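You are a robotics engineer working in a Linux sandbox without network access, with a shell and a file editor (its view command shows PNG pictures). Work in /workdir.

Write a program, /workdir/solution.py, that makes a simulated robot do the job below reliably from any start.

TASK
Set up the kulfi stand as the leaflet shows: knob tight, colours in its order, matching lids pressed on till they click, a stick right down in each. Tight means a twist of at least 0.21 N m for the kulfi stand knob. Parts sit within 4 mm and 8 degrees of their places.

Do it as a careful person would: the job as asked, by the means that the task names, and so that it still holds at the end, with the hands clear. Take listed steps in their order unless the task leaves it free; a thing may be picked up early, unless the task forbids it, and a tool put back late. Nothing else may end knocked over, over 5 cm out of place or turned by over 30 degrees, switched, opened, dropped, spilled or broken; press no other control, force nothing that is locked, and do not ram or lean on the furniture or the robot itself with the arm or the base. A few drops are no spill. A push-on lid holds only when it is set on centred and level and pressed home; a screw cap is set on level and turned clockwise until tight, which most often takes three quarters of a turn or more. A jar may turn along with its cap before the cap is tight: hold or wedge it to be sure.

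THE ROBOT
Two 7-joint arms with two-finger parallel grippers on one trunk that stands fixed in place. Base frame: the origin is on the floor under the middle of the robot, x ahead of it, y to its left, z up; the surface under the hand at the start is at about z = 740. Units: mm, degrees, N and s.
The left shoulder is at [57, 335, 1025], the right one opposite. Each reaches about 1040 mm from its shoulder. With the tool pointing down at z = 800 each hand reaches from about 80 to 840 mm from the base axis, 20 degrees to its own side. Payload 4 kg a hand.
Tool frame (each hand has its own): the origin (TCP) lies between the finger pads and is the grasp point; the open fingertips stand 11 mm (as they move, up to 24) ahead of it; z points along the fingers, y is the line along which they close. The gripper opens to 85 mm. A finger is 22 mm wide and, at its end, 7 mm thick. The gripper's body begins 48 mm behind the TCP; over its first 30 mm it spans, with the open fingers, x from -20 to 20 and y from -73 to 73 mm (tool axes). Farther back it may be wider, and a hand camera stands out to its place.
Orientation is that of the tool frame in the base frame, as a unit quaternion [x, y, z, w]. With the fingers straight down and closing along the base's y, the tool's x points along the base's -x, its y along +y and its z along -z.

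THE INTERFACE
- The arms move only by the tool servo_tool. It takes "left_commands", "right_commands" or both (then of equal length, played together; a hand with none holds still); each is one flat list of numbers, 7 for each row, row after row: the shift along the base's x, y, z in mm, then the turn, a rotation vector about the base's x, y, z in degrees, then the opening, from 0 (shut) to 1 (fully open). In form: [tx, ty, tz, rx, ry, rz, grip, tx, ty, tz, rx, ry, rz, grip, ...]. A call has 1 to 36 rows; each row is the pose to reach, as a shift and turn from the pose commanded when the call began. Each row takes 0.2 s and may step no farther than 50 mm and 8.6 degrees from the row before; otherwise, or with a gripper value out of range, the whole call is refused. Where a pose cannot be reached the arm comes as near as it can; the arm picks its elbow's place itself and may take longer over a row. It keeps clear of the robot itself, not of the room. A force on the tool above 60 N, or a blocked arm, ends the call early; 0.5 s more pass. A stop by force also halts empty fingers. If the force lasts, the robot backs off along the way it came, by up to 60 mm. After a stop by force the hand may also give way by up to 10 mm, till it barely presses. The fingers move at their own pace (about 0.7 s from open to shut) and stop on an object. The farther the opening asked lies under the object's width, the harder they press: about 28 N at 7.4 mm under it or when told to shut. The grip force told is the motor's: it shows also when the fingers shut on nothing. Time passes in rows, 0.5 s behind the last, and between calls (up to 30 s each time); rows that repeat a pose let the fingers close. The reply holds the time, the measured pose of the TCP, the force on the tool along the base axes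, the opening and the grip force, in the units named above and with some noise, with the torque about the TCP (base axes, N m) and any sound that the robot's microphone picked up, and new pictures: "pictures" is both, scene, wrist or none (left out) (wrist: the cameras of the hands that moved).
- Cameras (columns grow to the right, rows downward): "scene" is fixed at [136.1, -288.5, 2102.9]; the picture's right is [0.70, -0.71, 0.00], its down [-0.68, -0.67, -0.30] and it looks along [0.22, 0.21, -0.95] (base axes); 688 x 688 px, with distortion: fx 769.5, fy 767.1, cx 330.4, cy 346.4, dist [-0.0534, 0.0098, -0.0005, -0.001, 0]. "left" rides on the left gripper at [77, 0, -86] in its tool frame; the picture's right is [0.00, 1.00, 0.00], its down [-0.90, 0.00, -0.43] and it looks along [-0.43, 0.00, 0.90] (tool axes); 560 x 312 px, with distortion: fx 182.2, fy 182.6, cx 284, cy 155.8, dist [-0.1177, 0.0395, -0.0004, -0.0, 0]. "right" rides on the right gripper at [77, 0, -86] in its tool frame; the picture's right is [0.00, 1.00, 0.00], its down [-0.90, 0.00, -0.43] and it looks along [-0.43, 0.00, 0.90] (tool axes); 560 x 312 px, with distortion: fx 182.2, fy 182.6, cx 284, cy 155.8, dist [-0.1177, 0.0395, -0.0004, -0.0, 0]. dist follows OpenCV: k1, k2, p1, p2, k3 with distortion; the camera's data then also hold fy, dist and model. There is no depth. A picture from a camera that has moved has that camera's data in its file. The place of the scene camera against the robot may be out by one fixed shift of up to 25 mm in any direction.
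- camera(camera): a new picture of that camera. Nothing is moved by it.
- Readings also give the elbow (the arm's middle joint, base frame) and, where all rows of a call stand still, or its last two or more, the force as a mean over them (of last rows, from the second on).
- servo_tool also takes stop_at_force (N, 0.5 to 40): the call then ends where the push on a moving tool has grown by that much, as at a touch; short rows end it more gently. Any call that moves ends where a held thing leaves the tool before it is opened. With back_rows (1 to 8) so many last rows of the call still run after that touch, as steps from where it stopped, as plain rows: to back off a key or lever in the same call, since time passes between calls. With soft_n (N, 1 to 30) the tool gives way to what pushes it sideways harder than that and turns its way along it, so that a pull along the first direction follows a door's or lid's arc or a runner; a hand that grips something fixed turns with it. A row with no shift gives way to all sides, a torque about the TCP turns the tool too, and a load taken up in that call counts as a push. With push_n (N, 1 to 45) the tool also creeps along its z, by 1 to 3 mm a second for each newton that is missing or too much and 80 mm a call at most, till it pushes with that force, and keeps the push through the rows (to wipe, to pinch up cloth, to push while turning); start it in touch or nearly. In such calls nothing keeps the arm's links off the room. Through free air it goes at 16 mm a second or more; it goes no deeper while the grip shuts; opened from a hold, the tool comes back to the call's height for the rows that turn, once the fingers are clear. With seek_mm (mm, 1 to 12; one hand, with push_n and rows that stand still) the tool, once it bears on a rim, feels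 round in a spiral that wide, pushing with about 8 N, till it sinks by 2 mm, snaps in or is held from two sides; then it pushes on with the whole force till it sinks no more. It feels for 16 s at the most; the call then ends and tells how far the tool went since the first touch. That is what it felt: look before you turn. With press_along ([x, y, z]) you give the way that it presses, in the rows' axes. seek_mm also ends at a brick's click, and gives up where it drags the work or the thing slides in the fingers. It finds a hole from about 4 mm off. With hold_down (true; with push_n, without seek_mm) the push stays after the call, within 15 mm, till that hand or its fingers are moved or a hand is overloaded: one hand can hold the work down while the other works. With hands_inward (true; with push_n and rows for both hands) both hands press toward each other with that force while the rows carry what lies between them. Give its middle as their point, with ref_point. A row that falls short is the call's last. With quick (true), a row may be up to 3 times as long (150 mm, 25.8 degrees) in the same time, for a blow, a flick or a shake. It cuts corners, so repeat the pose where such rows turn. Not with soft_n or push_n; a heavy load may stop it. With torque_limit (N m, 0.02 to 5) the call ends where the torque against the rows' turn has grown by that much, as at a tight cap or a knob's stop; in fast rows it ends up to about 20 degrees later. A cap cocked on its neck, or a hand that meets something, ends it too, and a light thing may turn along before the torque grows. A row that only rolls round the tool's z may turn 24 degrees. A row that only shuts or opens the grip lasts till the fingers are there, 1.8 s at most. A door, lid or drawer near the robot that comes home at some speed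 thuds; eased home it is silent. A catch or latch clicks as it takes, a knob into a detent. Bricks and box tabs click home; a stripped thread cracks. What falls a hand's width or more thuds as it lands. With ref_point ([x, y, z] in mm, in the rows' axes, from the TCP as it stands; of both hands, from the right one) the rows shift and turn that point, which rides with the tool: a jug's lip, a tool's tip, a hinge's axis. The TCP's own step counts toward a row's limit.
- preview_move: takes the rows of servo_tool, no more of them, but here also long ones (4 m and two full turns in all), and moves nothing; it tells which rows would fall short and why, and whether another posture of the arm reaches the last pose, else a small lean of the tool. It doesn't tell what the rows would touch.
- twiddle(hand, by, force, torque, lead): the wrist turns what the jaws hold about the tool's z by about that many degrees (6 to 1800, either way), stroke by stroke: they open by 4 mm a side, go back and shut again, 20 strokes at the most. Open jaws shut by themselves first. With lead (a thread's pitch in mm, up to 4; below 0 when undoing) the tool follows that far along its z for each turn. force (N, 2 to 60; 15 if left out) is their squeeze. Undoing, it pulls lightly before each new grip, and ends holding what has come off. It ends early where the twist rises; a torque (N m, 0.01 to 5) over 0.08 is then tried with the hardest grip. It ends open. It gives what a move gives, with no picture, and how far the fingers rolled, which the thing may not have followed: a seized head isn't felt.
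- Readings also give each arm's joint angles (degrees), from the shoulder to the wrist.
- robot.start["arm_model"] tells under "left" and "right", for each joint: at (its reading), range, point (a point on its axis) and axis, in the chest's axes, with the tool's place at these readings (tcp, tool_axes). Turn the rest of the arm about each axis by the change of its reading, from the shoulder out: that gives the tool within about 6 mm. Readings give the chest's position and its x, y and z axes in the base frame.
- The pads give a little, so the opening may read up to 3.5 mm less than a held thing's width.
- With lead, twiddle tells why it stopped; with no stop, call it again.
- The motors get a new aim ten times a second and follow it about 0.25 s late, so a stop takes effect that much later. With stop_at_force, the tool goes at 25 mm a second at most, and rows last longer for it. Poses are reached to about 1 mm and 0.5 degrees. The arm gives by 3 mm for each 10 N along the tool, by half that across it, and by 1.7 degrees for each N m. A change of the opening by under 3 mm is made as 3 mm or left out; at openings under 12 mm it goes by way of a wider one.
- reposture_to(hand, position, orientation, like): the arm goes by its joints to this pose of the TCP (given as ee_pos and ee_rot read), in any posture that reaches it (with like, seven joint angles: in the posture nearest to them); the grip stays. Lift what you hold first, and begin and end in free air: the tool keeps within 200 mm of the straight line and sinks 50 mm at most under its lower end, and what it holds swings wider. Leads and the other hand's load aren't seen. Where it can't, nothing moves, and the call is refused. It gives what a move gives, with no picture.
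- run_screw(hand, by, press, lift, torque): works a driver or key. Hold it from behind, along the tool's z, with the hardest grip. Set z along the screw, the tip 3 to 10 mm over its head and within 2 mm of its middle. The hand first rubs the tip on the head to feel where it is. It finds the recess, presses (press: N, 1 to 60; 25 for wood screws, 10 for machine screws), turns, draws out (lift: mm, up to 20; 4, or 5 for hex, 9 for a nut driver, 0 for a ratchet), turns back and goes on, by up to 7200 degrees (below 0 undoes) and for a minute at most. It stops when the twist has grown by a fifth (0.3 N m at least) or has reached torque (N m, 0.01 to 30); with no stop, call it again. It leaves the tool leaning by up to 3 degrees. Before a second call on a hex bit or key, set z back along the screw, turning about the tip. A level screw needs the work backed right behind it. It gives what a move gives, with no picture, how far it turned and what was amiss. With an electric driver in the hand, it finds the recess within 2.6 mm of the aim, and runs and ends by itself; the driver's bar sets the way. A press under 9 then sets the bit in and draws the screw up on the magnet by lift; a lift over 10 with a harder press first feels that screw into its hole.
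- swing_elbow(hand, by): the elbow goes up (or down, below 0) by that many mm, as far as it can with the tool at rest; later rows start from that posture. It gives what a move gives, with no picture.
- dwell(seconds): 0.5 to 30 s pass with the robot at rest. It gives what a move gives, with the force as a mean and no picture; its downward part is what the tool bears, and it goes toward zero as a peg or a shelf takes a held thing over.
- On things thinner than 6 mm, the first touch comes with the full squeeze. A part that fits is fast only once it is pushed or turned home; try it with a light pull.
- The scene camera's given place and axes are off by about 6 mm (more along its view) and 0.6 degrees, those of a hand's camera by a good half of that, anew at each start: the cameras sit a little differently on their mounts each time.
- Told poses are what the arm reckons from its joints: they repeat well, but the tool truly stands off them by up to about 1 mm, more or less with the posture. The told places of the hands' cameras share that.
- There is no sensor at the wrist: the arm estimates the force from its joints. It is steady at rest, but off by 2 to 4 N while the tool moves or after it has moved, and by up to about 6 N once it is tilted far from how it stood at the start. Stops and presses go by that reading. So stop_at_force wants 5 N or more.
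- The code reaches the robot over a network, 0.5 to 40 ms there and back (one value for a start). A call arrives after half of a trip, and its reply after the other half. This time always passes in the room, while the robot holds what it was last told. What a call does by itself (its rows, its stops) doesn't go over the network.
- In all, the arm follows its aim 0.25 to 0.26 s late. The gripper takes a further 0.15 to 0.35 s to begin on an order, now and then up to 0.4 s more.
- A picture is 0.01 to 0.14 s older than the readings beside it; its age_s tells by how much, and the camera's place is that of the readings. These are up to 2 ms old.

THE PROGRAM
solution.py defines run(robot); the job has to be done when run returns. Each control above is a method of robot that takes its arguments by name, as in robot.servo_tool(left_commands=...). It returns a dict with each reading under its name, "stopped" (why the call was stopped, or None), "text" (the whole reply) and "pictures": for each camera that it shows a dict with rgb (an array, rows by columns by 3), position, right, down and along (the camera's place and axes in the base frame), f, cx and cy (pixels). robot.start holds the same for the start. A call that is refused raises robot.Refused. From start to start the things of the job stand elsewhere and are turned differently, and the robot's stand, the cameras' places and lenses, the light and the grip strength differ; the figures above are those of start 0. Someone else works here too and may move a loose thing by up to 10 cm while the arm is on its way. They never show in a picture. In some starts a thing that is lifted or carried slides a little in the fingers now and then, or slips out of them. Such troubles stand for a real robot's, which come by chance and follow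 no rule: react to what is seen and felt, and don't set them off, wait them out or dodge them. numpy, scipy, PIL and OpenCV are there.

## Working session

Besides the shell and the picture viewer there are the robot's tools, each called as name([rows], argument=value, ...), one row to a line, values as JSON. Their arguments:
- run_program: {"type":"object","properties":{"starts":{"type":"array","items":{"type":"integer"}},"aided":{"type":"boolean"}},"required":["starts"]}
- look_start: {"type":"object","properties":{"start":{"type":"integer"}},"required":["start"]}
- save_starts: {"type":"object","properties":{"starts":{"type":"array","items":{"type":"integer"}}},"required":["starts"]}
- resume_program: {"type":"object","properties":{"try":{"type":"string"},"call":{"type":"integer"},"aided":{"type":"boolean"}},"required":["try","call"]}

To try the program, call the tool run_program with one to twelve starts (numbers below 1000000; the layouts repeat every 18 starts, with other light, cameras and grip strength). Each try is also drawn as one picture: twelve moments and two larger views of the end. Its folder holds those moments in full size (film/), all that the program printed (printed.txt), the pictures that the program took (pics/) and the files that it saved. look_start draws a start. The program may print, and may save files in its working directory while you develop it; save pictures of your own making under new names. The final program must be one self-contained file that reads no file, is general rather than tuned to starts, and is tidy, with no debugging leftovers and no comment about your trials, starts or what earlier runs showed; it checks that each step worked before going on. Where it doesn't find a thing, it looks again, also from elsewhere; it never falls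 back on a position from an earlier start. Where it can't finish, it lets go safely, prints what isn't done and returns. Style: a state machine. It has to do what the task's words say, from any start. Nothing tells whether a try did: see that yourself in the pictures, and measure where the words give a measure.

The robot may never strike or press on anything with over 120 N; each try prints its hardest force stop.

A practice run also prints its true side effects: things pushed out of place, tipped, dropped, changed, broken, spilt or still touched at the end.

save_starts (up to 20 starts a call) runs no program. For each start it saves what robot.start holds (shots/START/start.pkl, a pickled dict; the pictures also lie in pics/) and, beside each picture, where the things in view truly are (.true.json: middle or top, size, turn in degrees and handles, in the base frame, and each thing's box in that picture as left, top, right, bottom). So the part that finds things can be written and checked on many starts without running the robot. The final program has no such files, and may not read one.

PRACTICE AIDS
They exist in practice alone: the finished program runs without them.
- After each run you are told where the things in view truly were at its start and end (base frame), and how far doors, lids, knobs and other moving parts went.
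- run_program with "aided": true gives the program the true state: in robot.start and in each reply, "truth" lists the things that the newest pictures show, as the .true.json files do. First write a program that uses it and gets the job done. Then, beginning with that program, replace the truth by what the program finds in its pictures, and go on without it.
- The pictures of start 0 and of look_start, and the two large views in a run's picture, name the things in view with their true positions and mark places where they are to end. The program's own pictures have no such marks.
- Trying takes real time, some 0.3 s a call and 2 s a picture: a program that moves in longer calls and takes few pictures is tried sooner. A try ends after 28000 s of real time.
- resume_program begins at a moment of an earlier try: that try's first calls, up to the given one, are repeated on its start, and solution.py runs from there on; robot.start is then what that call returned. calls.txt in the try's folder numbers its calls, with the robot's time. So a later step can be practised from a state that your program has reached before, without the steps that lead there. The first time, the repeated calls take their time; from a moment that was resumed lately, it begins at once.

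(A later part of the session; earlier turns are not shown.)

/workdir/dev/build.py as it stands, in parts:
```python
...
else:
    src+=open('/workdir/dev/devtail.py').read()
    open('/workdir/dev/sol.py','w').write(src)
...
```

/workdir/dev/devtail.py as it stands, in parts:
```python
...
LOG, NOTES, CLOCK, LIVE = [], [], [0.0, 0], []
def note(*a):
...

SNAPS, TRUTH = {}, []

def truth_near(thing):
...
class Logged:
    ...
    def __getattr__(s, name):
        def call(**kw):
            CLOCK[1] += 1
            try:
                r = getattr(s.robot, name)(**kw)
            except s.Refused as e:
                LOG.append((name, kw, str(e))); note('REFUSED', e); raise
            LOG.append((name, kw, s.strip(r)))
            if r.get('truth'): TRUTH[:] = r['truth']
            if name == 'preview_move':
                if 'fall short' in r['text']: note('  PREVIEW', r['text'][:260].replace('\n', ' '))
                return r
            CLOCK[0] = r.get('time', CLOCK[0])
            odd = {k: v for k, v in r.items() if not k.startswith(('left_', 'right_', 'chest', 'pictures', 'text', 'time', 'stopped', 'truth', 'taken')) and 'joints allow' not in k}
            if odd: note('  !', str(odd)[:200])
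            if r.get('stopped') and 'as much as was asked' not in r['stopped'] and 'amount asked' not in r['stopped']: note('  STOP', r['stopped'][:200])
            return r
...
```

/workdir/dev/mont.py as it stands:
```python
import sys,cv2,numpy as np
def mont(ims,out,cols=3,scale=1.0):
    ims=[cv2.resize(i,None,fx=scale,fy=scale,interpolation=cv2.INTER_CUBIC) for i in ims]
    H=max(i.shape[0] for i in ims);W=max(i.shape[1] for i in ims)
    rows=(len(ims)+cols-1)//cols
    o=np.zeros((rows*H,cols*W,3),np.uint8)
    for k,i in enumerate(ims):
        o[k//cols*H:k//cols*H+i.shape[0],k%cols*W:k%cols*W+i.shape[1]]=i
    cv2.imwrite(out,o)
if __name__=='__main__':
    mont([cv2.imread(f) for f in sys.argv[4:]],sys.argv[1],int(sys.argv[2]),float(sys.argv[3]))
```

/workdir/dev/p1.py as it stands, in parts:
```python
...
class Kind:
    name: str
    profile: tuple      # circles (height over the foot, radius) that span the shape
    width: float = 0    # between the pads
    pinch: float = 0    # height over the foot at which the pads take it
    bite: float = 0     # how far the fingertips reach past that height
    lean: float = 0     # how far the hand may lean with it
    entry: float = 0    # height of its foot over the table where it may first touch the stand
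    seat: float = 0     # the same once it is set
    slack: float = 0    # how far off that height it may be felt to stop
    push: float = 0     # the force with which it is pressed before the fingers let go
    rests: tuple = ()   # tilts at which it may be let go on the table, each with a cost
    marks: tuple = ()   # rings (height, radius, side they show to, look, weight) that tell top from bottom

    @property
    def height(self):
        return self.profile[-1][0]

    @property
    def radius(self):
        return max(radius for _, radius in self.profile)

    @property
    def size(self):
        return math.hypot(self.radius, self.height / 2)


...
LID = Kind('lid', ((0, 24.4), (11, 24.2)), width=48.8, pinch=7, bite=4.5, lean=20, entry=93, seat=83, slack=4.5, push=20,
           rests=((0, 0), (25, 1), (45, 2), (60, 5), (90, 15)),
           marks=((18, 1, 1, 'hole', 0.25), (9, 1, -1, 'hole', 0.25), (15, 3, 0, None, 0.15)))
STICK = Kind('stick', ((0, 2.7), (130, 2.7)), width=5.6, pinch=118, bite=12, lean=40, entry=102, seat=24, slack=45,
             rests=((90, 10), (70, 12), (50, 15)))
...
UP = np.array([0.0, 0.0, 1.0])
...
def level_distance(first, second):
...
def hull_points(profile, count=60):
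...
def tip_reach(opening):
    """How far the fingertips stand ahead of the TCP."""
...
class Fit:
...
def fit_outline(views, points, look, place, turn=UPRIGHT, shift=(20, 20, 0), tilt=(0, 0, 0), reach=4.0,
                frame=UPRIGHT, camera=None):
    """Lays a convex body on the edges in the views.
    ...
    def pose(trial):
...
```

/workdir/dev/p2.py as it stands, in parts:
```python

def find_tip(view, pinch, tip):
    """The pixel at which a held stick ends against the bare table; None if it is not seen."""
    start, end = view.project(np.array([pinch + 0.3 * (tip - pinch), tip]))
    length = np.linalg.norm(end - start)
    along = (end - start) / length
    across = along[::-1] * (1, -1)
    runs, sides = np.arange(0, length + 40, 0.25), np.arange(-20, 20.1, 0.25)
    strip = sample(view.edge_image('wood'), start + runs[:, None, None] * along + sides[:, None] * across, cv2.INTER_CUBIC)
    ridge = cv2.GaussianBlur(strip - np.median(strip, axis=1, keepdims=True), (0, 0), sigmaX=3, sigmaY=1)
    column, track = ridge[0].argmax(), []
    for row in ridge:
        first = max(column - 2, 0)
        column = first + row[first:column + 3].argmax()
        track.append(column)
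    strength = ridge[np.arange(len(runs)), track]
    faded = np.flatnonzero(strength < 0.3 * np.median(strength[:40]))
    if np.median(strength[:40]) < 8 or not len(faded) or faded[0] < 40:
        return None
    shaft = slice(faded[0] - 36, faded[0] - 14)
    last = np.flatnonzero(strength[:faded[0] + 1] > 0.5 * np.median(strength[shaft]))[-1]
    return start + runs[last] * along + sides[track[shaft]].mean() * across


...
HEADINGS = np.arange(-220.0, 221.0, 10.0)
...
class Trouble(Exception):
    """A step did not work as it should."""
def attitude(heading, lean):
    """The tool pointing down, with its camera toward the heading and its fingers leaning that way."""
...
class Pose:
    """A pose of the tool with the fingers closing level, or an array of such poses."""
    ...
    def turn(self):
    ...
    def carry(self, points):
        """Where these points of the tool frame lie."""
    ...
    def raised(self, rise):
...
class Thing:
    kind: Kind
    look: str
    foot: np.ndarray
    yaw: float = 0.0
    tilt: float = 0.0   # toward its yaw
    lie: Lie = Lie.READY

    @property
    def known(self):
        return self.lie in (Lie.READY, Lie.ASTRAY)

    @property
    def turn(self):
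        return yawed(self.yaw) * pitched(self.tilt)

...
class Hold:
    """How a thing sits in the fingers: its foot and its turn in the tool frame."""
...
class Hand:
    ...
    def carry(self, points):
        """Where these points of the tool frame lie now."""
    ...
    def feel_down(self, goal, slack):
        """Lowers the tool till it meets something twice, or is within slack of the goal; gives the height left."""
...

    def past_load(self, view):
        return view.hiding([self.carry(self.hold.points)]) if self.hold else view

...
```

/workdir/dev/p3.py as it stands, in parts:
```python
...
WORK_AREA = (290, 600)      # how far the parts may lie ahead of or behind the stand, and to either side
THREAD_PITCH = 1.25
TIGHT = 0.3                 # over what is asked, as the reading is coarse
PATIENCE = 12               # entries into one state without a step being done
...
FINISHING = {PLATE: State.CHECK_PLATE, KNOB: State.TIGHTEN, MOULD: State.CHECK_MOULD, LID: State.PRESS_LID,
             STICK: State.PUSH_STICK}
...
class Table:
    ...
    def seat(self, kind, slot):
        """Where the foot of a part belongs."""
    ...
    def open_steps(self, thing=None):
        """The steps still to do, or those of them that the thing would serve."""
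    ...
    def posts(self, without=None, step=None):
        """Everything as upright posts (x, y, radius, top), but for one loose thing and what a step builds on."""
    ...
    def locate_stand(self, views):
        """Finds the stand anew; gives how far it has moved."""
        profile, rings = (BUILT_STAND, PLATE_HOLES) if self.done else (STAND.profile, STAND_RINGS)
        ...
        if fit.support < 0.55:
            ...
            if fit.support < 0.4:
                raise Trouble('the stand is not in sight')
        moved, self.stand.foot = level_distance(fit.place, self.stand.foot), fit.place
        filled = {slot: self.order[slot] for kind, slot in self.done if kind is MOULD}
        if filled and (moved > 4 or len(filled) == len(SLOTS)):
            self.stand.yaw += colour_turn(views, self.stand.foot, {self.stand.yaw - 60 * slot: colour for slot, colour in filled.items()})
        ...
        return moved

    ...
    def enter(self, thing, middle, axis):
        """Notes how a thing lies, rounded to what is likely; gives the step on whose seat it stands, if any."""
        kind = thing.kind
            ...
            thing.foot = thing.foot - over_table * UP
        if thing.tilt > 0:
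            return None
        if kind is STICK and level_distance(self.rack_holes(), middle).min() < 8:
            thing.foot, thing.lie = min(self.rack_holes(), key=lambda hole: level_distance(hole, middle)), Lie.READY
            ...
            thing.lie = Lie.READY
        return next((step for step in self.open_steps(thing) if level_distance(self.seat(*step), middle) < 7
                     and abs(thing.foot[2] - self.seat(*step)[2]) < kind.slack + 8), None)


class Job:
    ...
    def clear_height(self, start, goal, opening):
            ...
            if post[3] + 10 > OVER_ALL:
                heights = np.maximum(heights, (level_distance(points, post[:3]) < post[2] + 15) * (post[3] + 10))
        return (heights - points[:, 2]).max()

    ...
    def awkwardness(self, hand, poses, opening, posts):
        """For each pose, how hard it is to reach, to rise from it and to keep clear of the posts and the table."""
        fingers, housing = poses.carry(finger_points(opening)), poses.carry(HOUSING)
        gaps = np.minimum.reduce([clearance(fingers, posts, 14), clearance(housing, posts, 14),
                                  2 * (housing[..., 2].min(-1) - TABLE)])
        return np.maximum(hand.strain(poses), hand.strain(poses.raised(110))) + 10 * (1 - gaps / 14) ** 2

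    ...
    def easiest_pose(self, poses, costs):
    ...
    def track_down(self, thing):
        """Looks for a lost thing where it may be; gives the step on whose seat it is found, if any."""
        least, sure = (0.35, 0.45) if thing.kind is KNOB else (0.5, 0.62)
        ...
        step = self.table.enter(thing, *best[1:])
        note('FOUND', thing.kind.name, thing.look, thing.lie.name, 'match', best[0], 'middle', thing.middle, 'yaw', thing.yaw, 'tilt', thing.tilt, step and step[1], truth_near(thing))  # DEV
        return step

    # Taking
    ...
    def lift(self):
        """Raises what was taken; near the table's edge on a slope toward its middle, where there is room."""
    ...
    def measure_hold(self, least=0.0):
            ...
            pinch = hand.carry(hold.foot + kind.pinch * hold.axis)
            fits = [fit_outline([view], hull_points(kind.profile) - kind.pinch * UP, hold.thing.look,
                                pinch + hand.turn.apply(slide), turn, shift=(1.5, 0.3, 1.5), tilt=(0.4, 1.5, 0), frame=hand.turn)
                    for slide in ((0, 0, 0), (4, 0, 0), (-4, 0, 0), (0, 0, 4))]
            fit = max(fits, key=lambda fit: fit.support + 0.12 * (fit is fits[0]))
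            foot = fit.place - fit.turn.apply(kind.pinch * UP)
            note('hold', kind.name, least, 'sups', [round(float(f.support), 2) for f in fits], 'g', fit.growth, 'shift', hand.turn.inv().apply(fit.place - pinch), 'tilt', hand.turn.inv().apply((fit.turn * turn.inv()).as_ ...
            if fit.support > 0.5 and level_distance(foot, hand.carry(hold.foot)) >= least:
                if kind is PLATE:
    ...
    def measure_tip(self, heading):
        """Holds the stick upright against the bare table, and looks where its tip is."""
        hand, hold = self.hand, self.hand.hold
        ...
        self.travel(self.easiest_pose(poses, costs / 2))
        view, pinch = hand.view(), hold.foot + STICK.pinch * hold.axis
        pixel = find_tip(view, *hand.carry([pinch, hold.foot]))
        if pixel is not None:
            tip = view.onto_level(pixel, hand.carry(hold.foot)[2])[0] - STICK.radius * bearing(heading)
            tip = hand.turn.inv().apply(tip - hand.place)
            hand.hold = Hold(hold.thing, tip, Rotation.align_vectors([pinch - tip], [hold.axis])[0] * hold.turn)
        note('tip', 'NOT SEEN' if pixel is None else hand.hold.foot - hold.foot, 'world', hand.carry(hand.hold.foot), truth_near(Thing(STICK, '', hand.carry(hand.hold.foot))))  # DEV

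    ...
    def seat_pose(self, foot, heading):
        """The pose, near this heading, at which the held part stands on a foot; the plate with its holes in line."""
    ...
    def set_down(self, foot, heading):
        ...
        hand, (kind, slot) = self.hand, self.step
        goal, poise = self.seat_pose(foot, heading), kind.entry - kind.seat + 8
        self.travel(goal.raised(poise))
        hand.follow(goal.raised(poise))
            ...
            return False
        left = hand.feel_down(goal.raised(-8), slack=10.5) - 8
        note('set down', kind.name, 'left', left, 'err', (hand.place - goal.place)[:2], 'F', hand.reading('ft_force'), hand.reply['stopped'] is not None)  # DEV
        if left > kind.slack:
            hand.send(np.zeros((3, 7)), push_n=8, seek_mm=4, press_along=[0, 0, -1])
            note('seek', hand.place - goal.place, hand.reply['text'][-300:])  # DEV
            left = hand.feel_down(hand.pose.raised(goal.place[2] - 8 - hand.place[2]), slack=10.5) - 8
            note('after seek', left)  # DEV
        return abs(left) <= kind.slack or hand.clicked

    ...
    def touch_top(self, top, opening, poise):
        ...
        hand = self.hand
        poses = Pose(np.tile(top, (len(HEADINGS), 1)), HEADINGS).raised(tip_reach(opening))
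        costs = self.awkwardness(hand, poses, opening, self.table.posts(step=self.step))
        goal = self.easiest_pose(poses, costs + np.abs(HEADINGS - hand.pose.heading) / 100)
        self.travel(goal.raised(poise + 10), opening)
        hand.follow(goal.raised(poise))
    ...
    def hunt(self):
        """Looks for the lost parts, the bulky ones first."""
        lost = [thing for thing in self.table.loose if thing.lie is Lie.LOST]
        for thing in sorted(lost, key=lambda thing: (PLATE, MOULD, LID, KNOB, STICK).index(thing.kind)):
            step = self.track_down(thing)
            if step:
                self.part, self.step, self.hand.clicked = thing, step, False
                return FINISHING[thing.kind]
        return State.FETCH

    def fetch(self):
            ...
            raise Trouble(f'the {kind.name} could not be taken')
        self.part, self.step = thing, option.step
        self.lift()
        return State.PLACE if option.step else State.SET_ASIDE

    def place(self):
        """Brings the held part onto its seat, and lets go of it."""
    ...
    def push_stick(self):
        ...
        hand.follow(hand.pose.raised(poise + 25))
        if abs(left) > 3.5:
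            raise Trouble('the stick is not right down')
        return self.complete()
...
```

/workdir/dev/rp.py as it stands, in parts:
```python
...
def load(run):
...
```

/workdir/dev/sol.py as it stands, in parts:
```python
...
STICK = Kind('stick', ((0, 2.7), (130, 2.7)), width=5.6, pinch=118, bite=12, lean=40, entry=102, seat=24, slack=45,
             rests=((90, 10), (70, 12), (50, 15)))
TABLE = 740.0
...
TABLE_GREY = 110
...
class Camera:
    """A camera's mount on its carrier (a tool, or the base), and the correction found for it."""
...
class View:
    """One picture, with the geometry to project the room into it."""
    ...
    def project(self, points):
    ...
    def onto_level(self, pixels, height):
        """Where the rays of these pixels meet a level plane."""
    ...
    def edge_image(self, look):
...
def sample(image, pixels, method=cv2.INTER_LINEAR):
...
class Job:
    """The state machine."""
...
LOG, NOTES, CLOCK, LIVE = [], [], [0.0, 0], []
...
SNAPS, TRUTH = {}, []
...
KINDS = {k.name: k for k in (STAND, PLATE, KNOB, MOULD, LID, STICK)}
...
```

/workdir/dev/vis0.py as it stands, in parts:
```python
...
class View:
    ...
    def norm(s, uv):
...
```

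```bash
cd /workdir; cut -c1-220 runs/021_start24/notes.txt | grep -v "locate \|stand \| hold \|check \|rack \|stroke\|PREVIEW\|out of reach\|refined\|STATE \(UNFOLD\|SURVEY\|FETCH\|PLACE\|SET\|HUNT\)" | awk '$1>1170 && $1<1700'
```

```text
1178.3 #737 made out 0.04 [431.72 618.94 883.98] [ 0.55  0.07 -0.83]
1178.3 #737 FOUND stick cane ASTRAY match 0.51 middle [478.09 -46.33 822.29] yaw 0.21 tilt 25.64 None TRUE [499.0, -13.0, 743.0] tilt 90 d [-20.9 -33.3  79.3]
1187.4 #739 plan stick cane ASTRAY to 2 cost -5.95 right lean -15 heading 0.00 from [449.97 -46.43 763.69] holdlean 10.64
1194.6 #742 grasp left -4.29 err [-0.    0.04 -4.29]
1195.7 #743 shut 0.00 20.0 [-0.    0.04 -4.29]
1197.9 #745 PRINT FETCH: the stick could not be taken
1220.4 #758 guesses stick cane last [499. -14. 743.] [(0.52, [499.0, -13.0, 745.0]), (0.34, [344.0, 506.0, 799.0]), (0.21, [510.0, 594.0, 765.0]), (0.19, [599.0, 604.0, 757.0]), (0.55, [499.0, -14.0, 760.0])]
1236.2 #768 made out 0.87 [490.78  14.33 742.95] [0.71 0.7  0.  ]
1236.2 #768 FOUND stick cane ASTRAY match 0.87 middle [490.78  14.33 742.7 ] yaw 44.36 tilt 90.00 None TRUE [490.0, 14.0, 743.0] tilt 90 d [ 0.8  0.3 -0.3]
1236.2 #768 guesses stick cane last [478. -46. 822.] [(0.52, [499.0, -13.0, 745.0]), (0.34, [344.0, 506.0, 799.0]), (0.21, [546.0, 597.0, 762.0]), (0.2, [546.0, 605.0, 757.0]), (0.55, [478.0, -46.0, 760.0])]
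1253.3 #779 made out 0.81 [500.61 -12.7  744.27] [-0.77 -0.64  0.  ]
1253.3 #779 FOUND stick cane ASTRAY match 0.81 middle [500.61 -12.7  742.7 ] yaw -140.57 tilt 90.00 None TRUE [499.0, -13.0, 743.0] tilt 90 d [ 1.6  0.3 -0.3]
1263.4 #781 plan stick cane ASTRAY to 4 cost 2.01 left lean 65 heading -130.00 from [444.31 -31.12 742.7 ] holdlean -25.00
1276.4 #785 grasp left 0.14 err [0.11 0.35 0.14]
1277.7 #786 shut 5.50 22.8 [0.11 0.45 0.14]
1277.7 #786 lift [  0.     0.   101.99]
1284.7 #791 tip [-0.03  1.81  0.01] world [528.6   10.71 901.94] TRUE [528.0, 10.0, 967.0] tilt 1 d [ 0.6  0.7 -0.1]
1286.2 #793 built lid 4 match 0.93 sup 1.00 g -0.35 off [1.64 0.74 0.  ] [512.88 -43.9  823.  ]
1288.3 #796 built lid 4 match 0.82 sup 0.85 g -0.30 off [1.54 1.15 0.  ] [512.79 -43.5  823.  ]
1294.0 #798 set down stick left 0.35 err [-0.21  0.45] F [ 0.3  0.8 -0.4] True
1296.4 #800 STATE PUSH_STICK 17 MB 318 cpu 95.69
1301.2 #804 push stick -0.69
1310.3 #808 plan stick cane READY to 2 cost 3.79 right lean 15 heading -10.00 from [ 728.86 -412.73  748.  ] holdlean 15.00
1316.8 #812 grasp left 0.28 err [ 0.38 -0.32  0.28]
1318.1 #813 shut 5.30 22.1 [ 0.38 -0.32  0.28]
1318.1 #813 lift [ 0.  0. 94.]
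1322.6 #818 tip [-2.1  -1.08 -0.57] world [ 623.28 -243.52  901.91] TRUE [624.0, -244.0, 967.0] tilt 0 d [-0.7  0.5 -0.1]
1325.0 #820 built lid 2 match 0.99 sup 1.00 g 0.10 off [ 0.16 -0.73  0.  ] [ 559.48 -141.4   823.  ]
1327.6 #823 built lid 2 match 0.69 sup 1.00 g -0.05 off [-1.65  0.44  0.  ] [ 557.67 -140.23  823.  ]
1333.3 #825 set down stick left 0.15 err [0.36 0.04] F [0.2 0.6 1.1] True
1335.7 #827 STATE PUSH_STICK 18 MB 318 cpu 98.40
1340.1 #831 push stick -2.19
1346.6 #834 plan stick cane ASTRAY to ASIDE cost 20.13 left lean 20 heading 20.00 from [550.81  28.59 742.7 ] holdlean -70.00
1357.3 #837 grasp left -0.82 err [-0.07  0.09 -0.82]
1358.4 #838 shut 5.90 23.0 [-0.57  0.79  0.68]
1358.4 #838 lift [ 58.1    0.   153.89]
1359.3 #839   STOP stopped in row 3 (left hand): the held thing left the tool; the commanded pose is now the measured one
1360.4 #840 PRINT FETCH: the stick slipped out of the fingers
1381.2 #854 guesses stick cane last [513. -29. 757.] [(0.55, [500.0, -14.0, 743.0]), (0.46, [489.0, -22.0, 743.0]), (0.32, [344.0, 520.0, 812.0]), (0.19, [628.0, -20.0, 774.0]), (0.55, [513.0, -29.0, 760.0])]
1398.4 #864 made out 0.54 [498.58 -13.   743.46] [-0.78 -0.63  0.01]
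1414.5 #874 made out 0.70 [505.1   -7.58 751.28] [-0.78 -0.63  0.05]
1414.5 #874 FOUND stick cane ASTRAY match 0.70 middle [505.1   -7.58 751.28] yaw -141.25 tilt 90.00 None TRUE [499.0, -13.0, 743.0] tilt 90 d [6.1 5.4 8.3]
1421.2 #876 plan stick cane ASTRAY to 3 cost 20.95 left lean 65 heading -130.00 from [454.41 -48.27 751.28] holdlean -25.00
1436.4 #882 grasp left -5.35 err [-0.84 -1.17 -5.35]
1437.7 #883 shut 0.00 15.3 [-0.74 -0.97 -3.75]
1439.9 #885 PRINT FETCH: the stick could not be taken
1463.9 #900 guesses stick cane last [505.  -8. 751.] [(0.59, [500.0, -14.0, 743.0]), (0.37, [331.0, 575.0, 783.0]), (0.27, [345.0, 486.0, 844.0]), (0.16, [625.0, -17.0, 775.0]), (0.55, [505.0, -8.0, 760.0])]
1479.7 #910 made out 0.62 [499.35 -14.52 742.72] [ 0.79  0.61 -0.  ]
1493.7 #920 made out 0.72 [502.42 -11.23 746.81] [0.79 0.61 0.06]
1493.7 #920 FOUND stick cane ASTRAY match 0.72 middle [502.42 -11.23 746.64] yaw 37.66 tilt 86.52 None TRUE [499.0, -14.0, 743.0] tilt 90 d [3.4 2.8 3.6]
1500.6 #922 plan stick cane ASTRAY to ASIDE cost 17.67 left lean -20 heading -160.00 from [553.79  28.41 750.58] holdlean 73.65
1514.2 #926 grasp left -1.02 err [-0.74 -0.33 -1.02]
1515.5 #927 shut 0.00 14.5 [-0.34 -2.23  3.78]
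1518.3 #929 PRINT FETCH: the stick could not be taken
1543.0 #944 guesses stick cane last [502. -11. 747.] [(0.55, [500.0, -12.0, 743.0]), (0.5, [492.0, -17.0, 744.0]), (0.33, [342.0, 506.0, 796.0]), (0.33, [362.0, 480.0, 848.0]), (0.55, [502.0, -11.0, 760.0])]
1559.7 #954 made out 0.63 [498.84 -12.64 744.36] [-0.82 -0.57 -0.03]
1559.7 #954 FOUND stick cane ASTRAY match 0.63 middle [498.84 -12.64 742.7 ] yaw 34.42 tilt 90.00 None TRUE [498.0, -13.0, 743.0] tilt 90 d [ 0.8  0.4 -0.3]
1566.1 #956 plan stick cane ASTRAY to ASIDE cost 14.78 left lean 30 heading 10.00 from [552.46  24.1  742.7 ] holdlean -60.00
1576.9 #959 grasp left -0.91 err [-0.98 -0.07 -0.91]
1578.0 #960 shut 0.00 15.4 [-0.08 -1.57  3.59]
1580.6 #962 PRINT FETCH: the stick could not be taken
1601.7 #976 guesses stick cane last [499. -13. 743.] [(0.56, [499.0, -12.0, 743.0]), (0.53, [495.0, -14.0, 743.0]), (0.39, [337.0, 549.0, 791.0]), (0.17, [632.0, -33.0, 759.0]), (0.55, [499.0, -13.0, 760.0])]
1619.4 #986 made out 0.63 [497.37 -11.72 743.17] [ 0.86  0.51 -0.  ]
1619.4 #986 FOUND stick cane ASTRAY match 0.63 middle [497.37 -11.72 742.7 ] yaw -149.06 tilt 90.00 None TRUE [498.0, -12.0, 743.0] tilt 90 d [-0.6  0.3 -0.3]
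1619.4 #987 plan stick cane ASTRAY to ASIDE cost 12.88 right lean 30 heading 10.00 from [553.13  21.7  742.7 ] holdlean -60.00
1632.7 #990 grasp left -1.91 err [ 0.32  0.21 -1.91]
1634.2 #991 shut 6.40 23.7 [ 0.12  2.11 -1.51]
1634.2 #991 lift [ 68.39   0.   152.86]
1636.2 #992   STOP stopped in row 7 (right hand): the held thing left the tool; the commanded pose is now the measured one
1637.5 #993 PRINT FETCH: the stick slipped out of the fingers
1659.0 #1006 guesses stick cane last [551. -30. 857.] [(0.49, [567.0, -57.0, 802.0]), (0.45, [557.0, -55.0, 831.0]), (0.3, [512.0, -19.0, 747.0]), (0.23, [351.0, 470.0, 871.0]), (0.55, [551.0, -30.0, 760.0])]
1674.6 #1016 made out 0.39 [556.96 -54.6  819.26] [-0.42  0.09  0.9 ]
1692.4 #1027 PRINT a stick is not in sight
```

```bash
cd /workdir; ls runs/021_start24/film; cd dev; python - <<'E'
from rp import *
from mont import mont
LOG,SN,pics,state=load('021_start24')
idx=[i for i in pics if 725<i<738][-3:]+[i for i in pics if 690<i<706][-3:]
print(idx)
mont([cv2.imread(pics[i]) for i in idx],'/workdir/v/a.png',3,1.15)
E
```

```text
00_0s.png
01_51s.png
02_139s.png
03_237s.png
04_359s.png
05_551s.png
06_827s.png
07_998s.png
08_1195s.png
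09_1368s.png
10_1646s.png
11_1828s.png
[730, 734, 737, 698, 701, 705]
```

View /workdir/v/a.png

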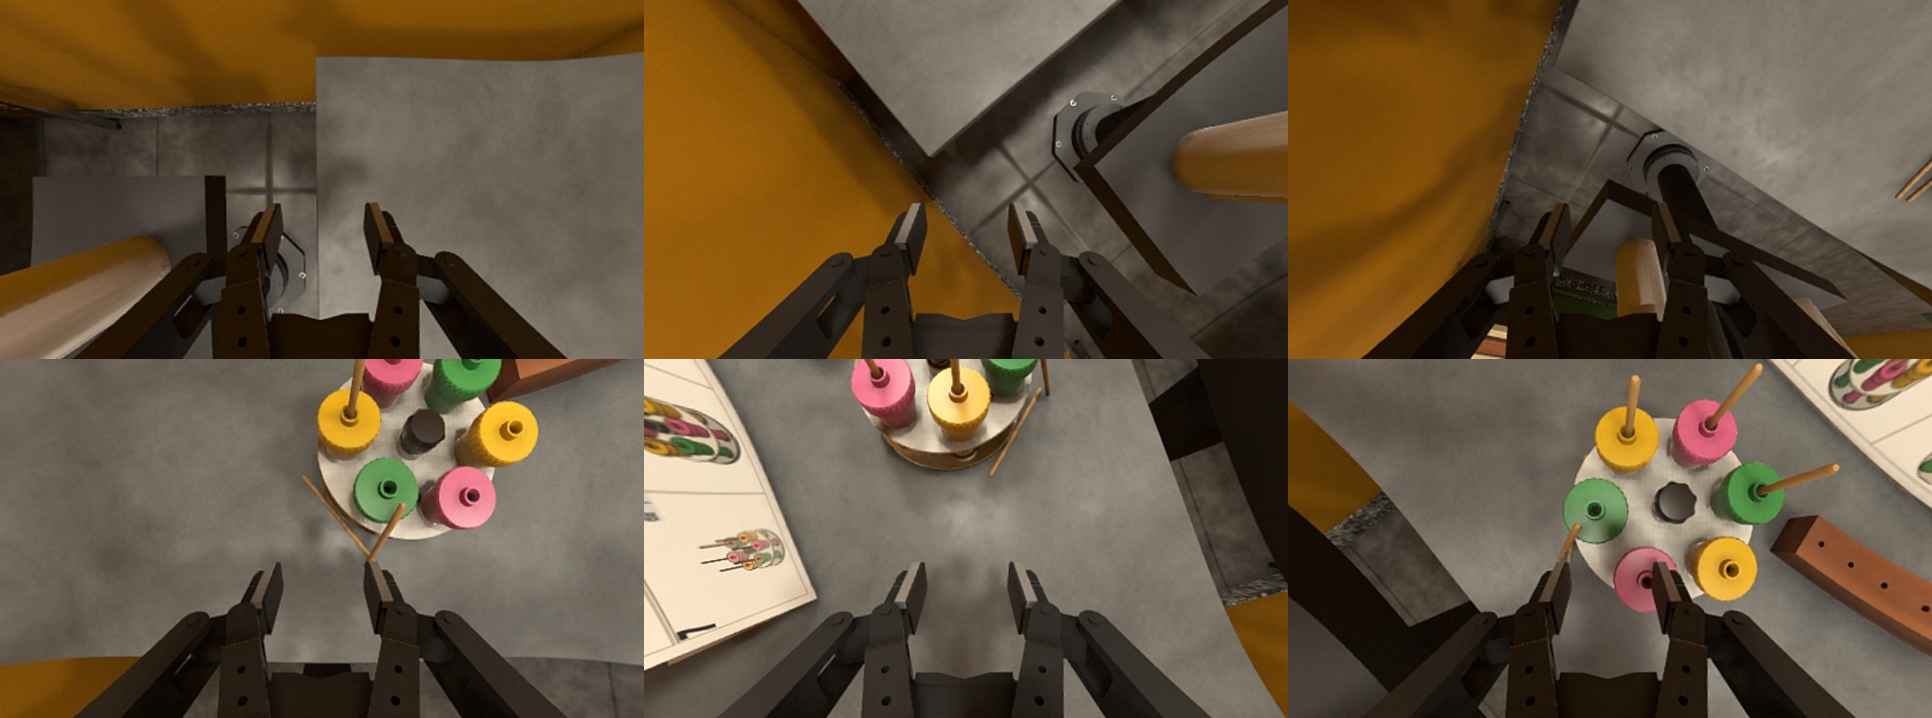

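```bash
cd /workdir/dev; cat > ev.py <<'E'
"""offline replay: restore a job from a snapshot and feed it the logged replies"""
from rp import *
import io
import sol as S
from sol import *
class End(Exception): pass
class Replay:
    class Refused(Exception): pass
    def __init__(s,run):
        s.LOG,s.SN,s.pics,s.state=load(run); s.i=0; s.run=run
        s.states=[(int(l.split('#')[1].split()[0]),l.split()[3]) for l in open('/workdir/runs/%s/notes.txt'%run) if ' STATE ' in l]
    def job(s,k):
        class Up(pickle.Unpickler):
            def persistent_load(u,key): return s if key=='robot' else getattr(S,key[6:]) if key.startswith('class ') else S.KINDS[key]
        d,name=Up(io.BytesIO(s.SN[k])).load(); j=Job.__new__(Job); j.__dict__.update(d); s.i=k; CLOCK[1]=k
        return j,name
    def picture(s,i):
        h=s.LOG[i][1]['camera']; p=dict(s.LOG[i][2]['pictures'][h]); p['rgb']=cv2.imread(s.pics[i])[...,::-1]; return h,p
    def view(s,i):
        h,p=s.picture(i); j,_=s.job(max([c for c in s.SN if 20<c<=i] or [min(c for c in s.SN if c>20)]))
        if h=='scene': return View(p,j.scene_camera)
        st=s.state[i]; return View(p,[x for x in j.hands if x.name==h][0].camera,np.array(st[h+'_ee_pos']),R.from_quat(st[h+'_ee_rot']),st[h+'_gripper_width'])
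    def preview_move(s,**kw):
        if s.LOG[s.i+1][0]=='preview_move': s.i+=1; return s.LOG[s.i][2]
        return {'text':'ok'}
    def __getattr__(s,name):
        if name.startswith('__'): raise AttributeError(name)
        def call(**kw):
            while s.i+1<len(s.LOG) and s.LOG[s.i+1][0]=='preview_move': s.i+=1
            s.i+=1; CLOCK[1]=s.i
            if s.i>=len(s.LOG) or s.LOG[s.i][0]!=name: raise End(s.i)
            r=dict(s.LOG[s.i][2]); CLOCK[0]=r.get('time',CLOCK[0])
            if r.get('truth'): TRUTH[:]=r['truth']
            if name=='camera': h,p=s.picture(s.i); r['pictures']={h:p}
            return r
        return call
E
python - <<'E'
from ev import *
r=Replay('021_start24'); v=r.view(730)
print(v.eye, v.onto_level([(275.6,50.4),(275.6,200)],TABLE), v.onto_level([(150,93),(260,88)],0))
import json
for k in range(0,18):
    st=pickle.load(open('/workdir/shots/%d/start.pkl'%k,'rb')); p=st['pictures']['scene']
    v=View(p,Camera(p)); im=np.ascontiguousarray(np.asarray(p['rgb'])[...,::-1])
    for y in (-700,-600,600,700):
        q=v.project(np.array([(x,y,TABLE) for x in range(200,1001,100)],float)); cv2.polylines(im,[q.round().astype(np.int32)],False,(0,0,255) if abs(y)==700 else (0,255,0),2)
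    globals().setdefault('ims',[]).append(im)
from mont import mont
mont(ims,'/workdir/v/a.png',6,0.46)
E
```

```text
[ 334.59  456.97 1025.97] [[322.66 625.14 740.  ]
 [321.18 384.78 740.  ]] [[-465.58  830.21    0.  ]
 [ 201.88  835.74    0.  ]]
```

View /workdir/v/a.png

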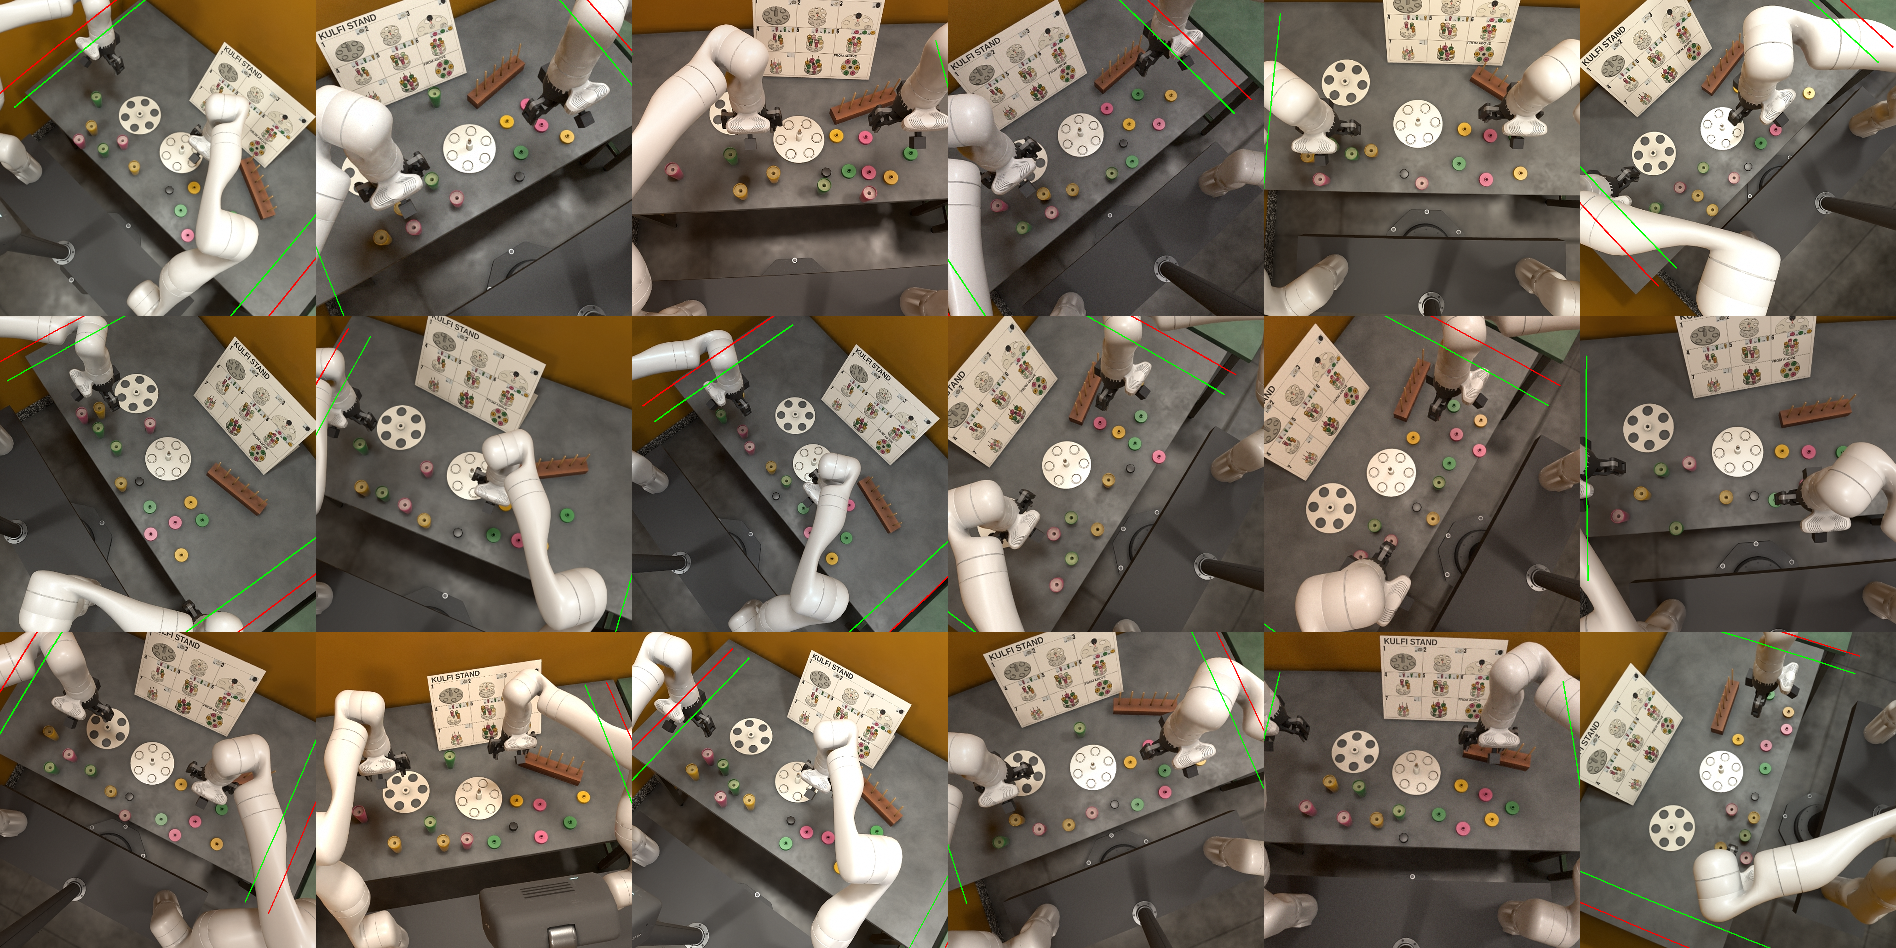

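```bash
cd /workdir/dev; python - <<'E'
import re
s=open('p2.py').read()
s=s.replace('''def find_tip(view, pinch, tip):''','''def find_slide(view, top, axis):
    """How far a held stick has slid down, going by where its dark top ends in the slit between the pads."""
    slides = np.arange(26, -9, -0.25)
    light = sample(view.edge_image('light'), view.project(top - slides[:, None] * axis))
    rise = (light[12:] - light[:-12]) * (light[:-12] < 0.5 * TABLE_GREY)
    steep = np.flatnonzero(rise > 0.25 * TABLE_GREY)
    return slides[6 + steep[0] + rise[steep[0]:][:12].argmax()] if len(steep) else 0.0


def find_tip(view, pinch, tip):''')
open('p2.py','w').write(s)
E
python build.py; cat > t22.py <<'E'
from ev import *
for run in sorted(glob.glob('/workdir/runs/021_*')):
    r=Replay(os.path.basename(run)); out=[]
    for k,name in r.states:
        if name!='PLACE': continue
        j,_=r.job(k); h=j.hand
        if h.hold.thing.kind is not STICK: continue
        hold=h.hold; res=[]
        for i in [i for i in r.pics if k<i<k+16][:3]:
            v=r.view(i); top=v.origin+v.turn@(hold.foot+130*hold.axis); ax=v.turn@hold.axis
            res.append(float(find_slide(v,top,ax)))
        out.append((round(hold.lean),res))
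    print(run[-7:],out)
E
python t22.py
```

```text
1923 lines
start18 [(5, [-7.25, -7.25, -7.25]), (5, [-2.5, -2.5, -2.5]), (0, [-3.0, -3.0, -3.0]), (0, [-3.25, -3.0, -3.25]), (0, [-2.25, -2.25, -2.25]), (0, [-1.5, 0.0, -0.5])]
start20 [(15, [-5.75, -6.0, -6.0]), (15, [-3.75, -3.75, -3.75]), (10, [-4.5, -4.5, -4.5]), (10, [-4.25, -3.75, -3.75]), (10, [-3.5, -3.5, -3.5]), (15, [-4.75, 0.0, -4.75])]
start21 [(0, [-3.5, -3.5, -3.0]), (0, [1.0, 0.0, 2.0]), (0, [-2.5, -1.0, -2.25]), (0, [-2.25, 0.0, 0.0]), (0, [-3.0, -0.75, -2.25]), (0, [-2.25, -4.5, -1.0])]
start22 [(20, [-7.25, -7.25, -7.25]), (15, [-1.0, -1.0, -1.0]), (10, [-3.25, -3.25, -3.25]), (5, [-2.75, -3.5, -3.5]), (5, [-2.25, -2.25, -2.25]), (0, [-1.25, 1.0, 0.75])]
start23 []
start24 [(5, [-3.0, -3.25, -5.0]), (5, [1.5, 1.5, 1.5]), (5, [-3.0, -3.0, -3.0]), (10, [18.25, 18.25, 18.5]), (10, [17.75, 18.0, 18.0]), (-25, [0.75, 1.25, 1.5]), (15, [-5.75, -5.75, -5.75])]
start25 [(20, [-7.25, -7.25, 0.0]), (20, [0.0, 0.0, 0.0]), (20, [-7.25, -7.25, -7.25]), (20, [-7.25, -7.25, -7.25]), (20, [-7.25, 0.0, 0.0]), (25, [-7.25, -7.25, -7.25])]
start26 [(20, [-6.75, -6.75, -6.75]), (15, [-7.25, -7.25, -7.25]), (15, [-5.75, -6.0, -5.75]), (10, [-3.75, 0.0, -3.75]), (5, [-3.25, 0.0, 0.75]), (5, [1.0, 1.0, 1.25])]
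start27 [(5, [-2.75, -2.75, -2.75]), (5, [1.5, 1.5, 1.5]), (0, [-2.5, -2.5, -2.5]), (0, [2.0, 2.0, 2.0]), (0, [1.25, 0.0, 5.0]), (0, [1.0, 0.0, 1.0])]
start28 [(10, [-7.25, 0.0, 0.0]), (5, [1.75, 1.5, 6.5]), (5, [1.25, 1.25, 1.25]), (0, [1.25, 4.25, 4.25]), (5, [1.5, 0.0, 1.5]), (5, [1.25, 0.0, 1.25])]
```

```bash
cd /workdir/dev; python - <<'E'
def sub(f,a,b):
    s=open(f).read(); assert s.count(a)==1,(f,a,s.count(a)); open(f,'w').write(s.replace(a,b))
sub('p2.py','''    slides = np.arange(26, -9, -0.25)''','''    slides = np.arange(26, -18, -0.25)''')
sub('p2.py','''rise[steep[0]:][:12].argmax()] if len(steep) else 0.0''','''rise[steep[0]:][:12].argmax()] if len(steep) else math.nan''')
sub('p2.py','''    foot: np.ndarray
    turn: Rotation

    @classmethod''','''    foot: np.ndarray
    turn: Rotation
    slide: float = math.nan     # what the camera read for a stick before it was lifted

    @classmethod''')
sub('p2.py','''    def past_load(self, view):''','''    def read_slide(self, view):
        top = self.carry(self.hold.foot + STICK.height * self.hold.axis)
        return find_slide(view, top, self.turn.apply(self.hold.axis))

    def past_load(self, view):''')
sub('p1.py','slack=45,','slack=20,')
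sub('p1.py','''    slack: float = 0    # how far off that height it may be felt to stop''','''    slack: float = 0    # how far over that height it may be felt to stop''')
sub('p3.py','''        view, pinch = hand.view(), hold.foot + STICK.pinch * hold.axis
''','''        view, pinch = hand.view(), hold.foot + STICK.pinch * hold.axis
        slide = hand.read_slide(view) - hold.slide
        if abs(slide) > 2.5:
            hold.foot = hold.foot - slide * hold.axis
''')
sub('p3.py','''            hand.hold = Hold(hold.thing, tip, Rotation.align_vectors([pinch - tip], [hold.axis])[0] * hold.turn)
        note('tip',''','''            hand.hold = replace(hold, foot=tip, turn=Rotation.align_vectors([pinch - tip], [hold.axis])[0] * hold.turn)
        note('tip', 'base', hold.slide, 'slide', slide,''')
sub('p3.py','''        """Holds the stick upright against the bare table, and looks where its tip is."""''','''        """Holds the stick upright against the bare table, and looks where its two ends are."""''')
sub('p3.py','''        self.part, self.step = thing, option.step
        self.lift()''','''        self.part, self.step = thing, option.step
        if kind is STICK:
            self.hand.hold.slide = self.hand.read_slide(self.hand.view())
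        self.lift()''')
sub('p3.py','''            fits = [fit_outline([view], hull_points(kind.profile) - kind.pinch * UP, hold.thing.look,
                                pinch + hand.turn.apply(slide), turn, shift=(1.5, 0.3, 1.5), tilt=(0.4, 1.5, 0), frame=hand.turn)
                    for slide in ((0, 0, 0), (4, 0, 0), (-4, 0, 0), (0, 0, 4))]
''','''            slides = [-depth * hold.axis for depth in np.arange(0, kind.bite, 4)] + [(4, 0, 0), (-4, 0, 0)]
            fits = [fit_outline([view], hull_points(kind.profile) - kind.pinch * UP, hold.thing.look,
                                pinch + hand.turn.apply(slide), turn, shift=(1.5, 0.3, 1.5), tilt=(0.4, 1.5, 0), frame=hand.turn)
                    for slide in slides]
''')
sub('p3.py','''            if fit.support > 0.5 and level_distance(foot, hand.carry(hold.foot)) >= least:''','''            if fit.support > 0.5 and np.linalg.norm(foot - hand.carry(hold.foot)) >= least:''')
sub('p3.py','''        goal, poise = self.seat_pose(foot, heading), kind.entry - kind.seat + 8
''','''        goal, poise = self.seat_pose(foot, heading), kind.entry - kind.seat + kind.bite + 6
''')
sub('p3.py','''        left = hand.feel_down(goal.raised(-8), slack=10.5) - 8
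''','''        left = hand.feel_down(goal.raised(-10), slack=12.5) - 10
''')
sub('p3.py','''        if left > kind.slack:
''','''        if left > kind.slack and kind is not STICK:     # a stick would only swivel in the fingers
''')
sub('p3.py','''            left = hand.feel_down(hand.pose.raised(goal.place[2] - 8 - hand.place[2]), slack=10.5) - 8
''','''            left = hand.feel_down(hand.pose.raised(goal.place[2] - 10 - hand.place[2]), slack=12.5) - 10
''')
sub('p3.py','''        return abs(left) <= kind.slack or hand.clicked''','''        return -6 < left <= kind.slack or hand.clicked''')
sub('p3.py','''        poses = Pose(np.tile(top, (len(HEADINGS), 1)), HEADINGS).raised(tip_reach(opening))
        costs = self.awkwardness(hand, poses, opening, self.table.posts(step=self.step))
        goal = self.easiest_pose(poses, costs + np.abs(HEADINGS - hand.pose.heading) / 100)
''','''        headings, leans = map(np.ravel, np.meshgrid(HEADINGS, (0, 10, 20, 30)))
        by_edge = (leans > 0) & (self.part.kind is LID)
        tips = np.outer(by_edge, (-11, 0, 0)) + tip_reach(opening) * UP
        poses = Pose(top - attitude(headings, leans).apply(tips), headings, leans)
        costs = self.awkwardness(hand, poses, opening, self.table.posts(step=self.step))
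        goal = self.easiest_pose(poses, costs + (leans / 12) ** 2 + np.abs(headings - hand.pose.heading) / 100)
''')
sub('p3.py','''        if abs(left) > 3.5:
            raise Trouble('the stick is not right down')''','''        if abs(left) > 4.5:
            self.part.foot = seat * (1, 1, 0) + TABLE * UP
            raise Trouble('the stick is not right down')''')
sub('p3.py','''        """Notes how a thing lies, rounded to what is likely; gives the step on whose seat it stands, if any."""''','''        """Notes how a thing lies, rounded to what is likely."""''')
sub('p3.py','''        if thing.tilt > 0:
            return None
        if kind is STICK and level''','''        if thing.tilt > 0:
            return
        if kind is STICK and level''')
sub('p3.py','''        return next((step for step in self.open_steps(thing) if level_distance(self.seat(*step), middle) < 7
                     and abs(thing.foot[2] - self.seat(*step)[2]) < kind.slack + 8), None)
''','''
    def step_under(self, thing):
        """The step on or in whose seat a thing stands upright, if any."""
        kind, height = thing.kind, thing.foot[2] - TABLE
        if thing.tilt < 6 and kind.seat - 12 < height < max(kind.entry - 8, kind.seat + 12):
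            return next((step for step in self.open_steps(thing) if level_distance(self.seat(*step), thing.foot) < 7), None)
        return None
''')
sub('p3.py','''        """Looks for a lost thing where it may be; gives the step on whose seat it is found, if any."""''','''        """Looks for a lost thing where it may be; tells whether it is found."""''')
sub('p3.py','''is not in sight')
            return None
        step = self.table.enter(thing, *best[1:])
''','''is not in sight')
            return False
        self.table.enter(thing, *best[1:])
''')
sub('p3.py',''' step and step[1], truth_near(thing))  # DEV
        return step
''',''' truth_near(thing))  # DEV
        return True
''')
sub('p3.py','''        """Looks for the lost parts, the bulky ones first."""''','''        """Looks for the lost parts, the bulky ones first; a stick that was left in a lid is felt for."""''')
sub('p3.py','''            step = self.track_down(thing)
            if step:
                self.part, self.step, self.hand.clicked = thing, step, False
                return FINISHING[thing.kind]
''','''            placed = thing.kind is STICK and self.table.step_under(thing) or self.track_down(thing)
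            if placed and self.table.step_under(thing):
                self.part, self.step, self.hand.clicked = thing, self.table.step_under(thing), False
                return FINISHING[thing.kind]
''')
sub('p3.py','''                                  2 * (housing[..., 2].min(-1) - TABLE)])
''','''                                  2 * (housing[..., 2].min(-1) - TABLE), SIDE_ROOM - np.abs(housing[..., 1]).max(-1)])
''')
sub('p3.py','''THREAD_PITCH = 1.25
''','''SIDE_ROOM = 740             # how far the hands may go to either side
THREAD_PITCH = 1.25
''')
sub('p3.py','''        """For each pose, how hard it is to reach, to rise from it and to keep clear of the posts and the table."""''','''        """For each pose, how hard it is to reach, to rise from it and to keep clear of the posts and the room."""''')
sub('p3.py','''heights = np.maximum(heights, (level_distance(points, post[:3]) < post[2] + 15) * (post[3] + 10))''','''heights = np.maximum(heights, (level_distance(points, post[:3]) < post[2] + 15) * (post[3] + 20))''')
sub('devtail.py','''            CLOCK[1] += 1
''','''            CLOCK[1] += 1
            if CLOCK[0] > CAP[0]: raise TimeoutError
''')
sub('devtail.py','''SNAPS, TRUTH = {}, []''','''SNAPS, TRUTH, CAP = {}, [], [1900]''')
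E
python build.py; cat > t23.py <<'E'
from ev import *
import time
for run in sorted(glob.glob('/workdir/runs/021_*')):
    r=Replay(os.path.basename(run))
    for k,name in r.states:
        if name!='PLACE': continue
        j,_=r.job(k); h=j.hand
        if h.hold.thing.kind is STICK: continue
        NOTES.clear()
        try: j.place()
        except (End,Trouble) as e: pass
        for l in NOTES:
            if ' hold ' in l:
                sh=np.array(l.split('shift [')[1].split(']')[0].split(),float)
                if np.abs(sh).max()>2.2: print(run[-7:],l[:190])
E
time python t23.py
```

```text
1945 lines
start25  251.8 #128 hold mould 0.00 sups [0.53, 0.52, 0.85, 0.89, 0.9, 0.55, 0.16] g 0.39 shift [-1.75  0.36 13.55] tilt [-1.24  0.18  0.  ] w 41.30
real	0m48.647s
user	0m47.791s
sys	0m0.601s
```

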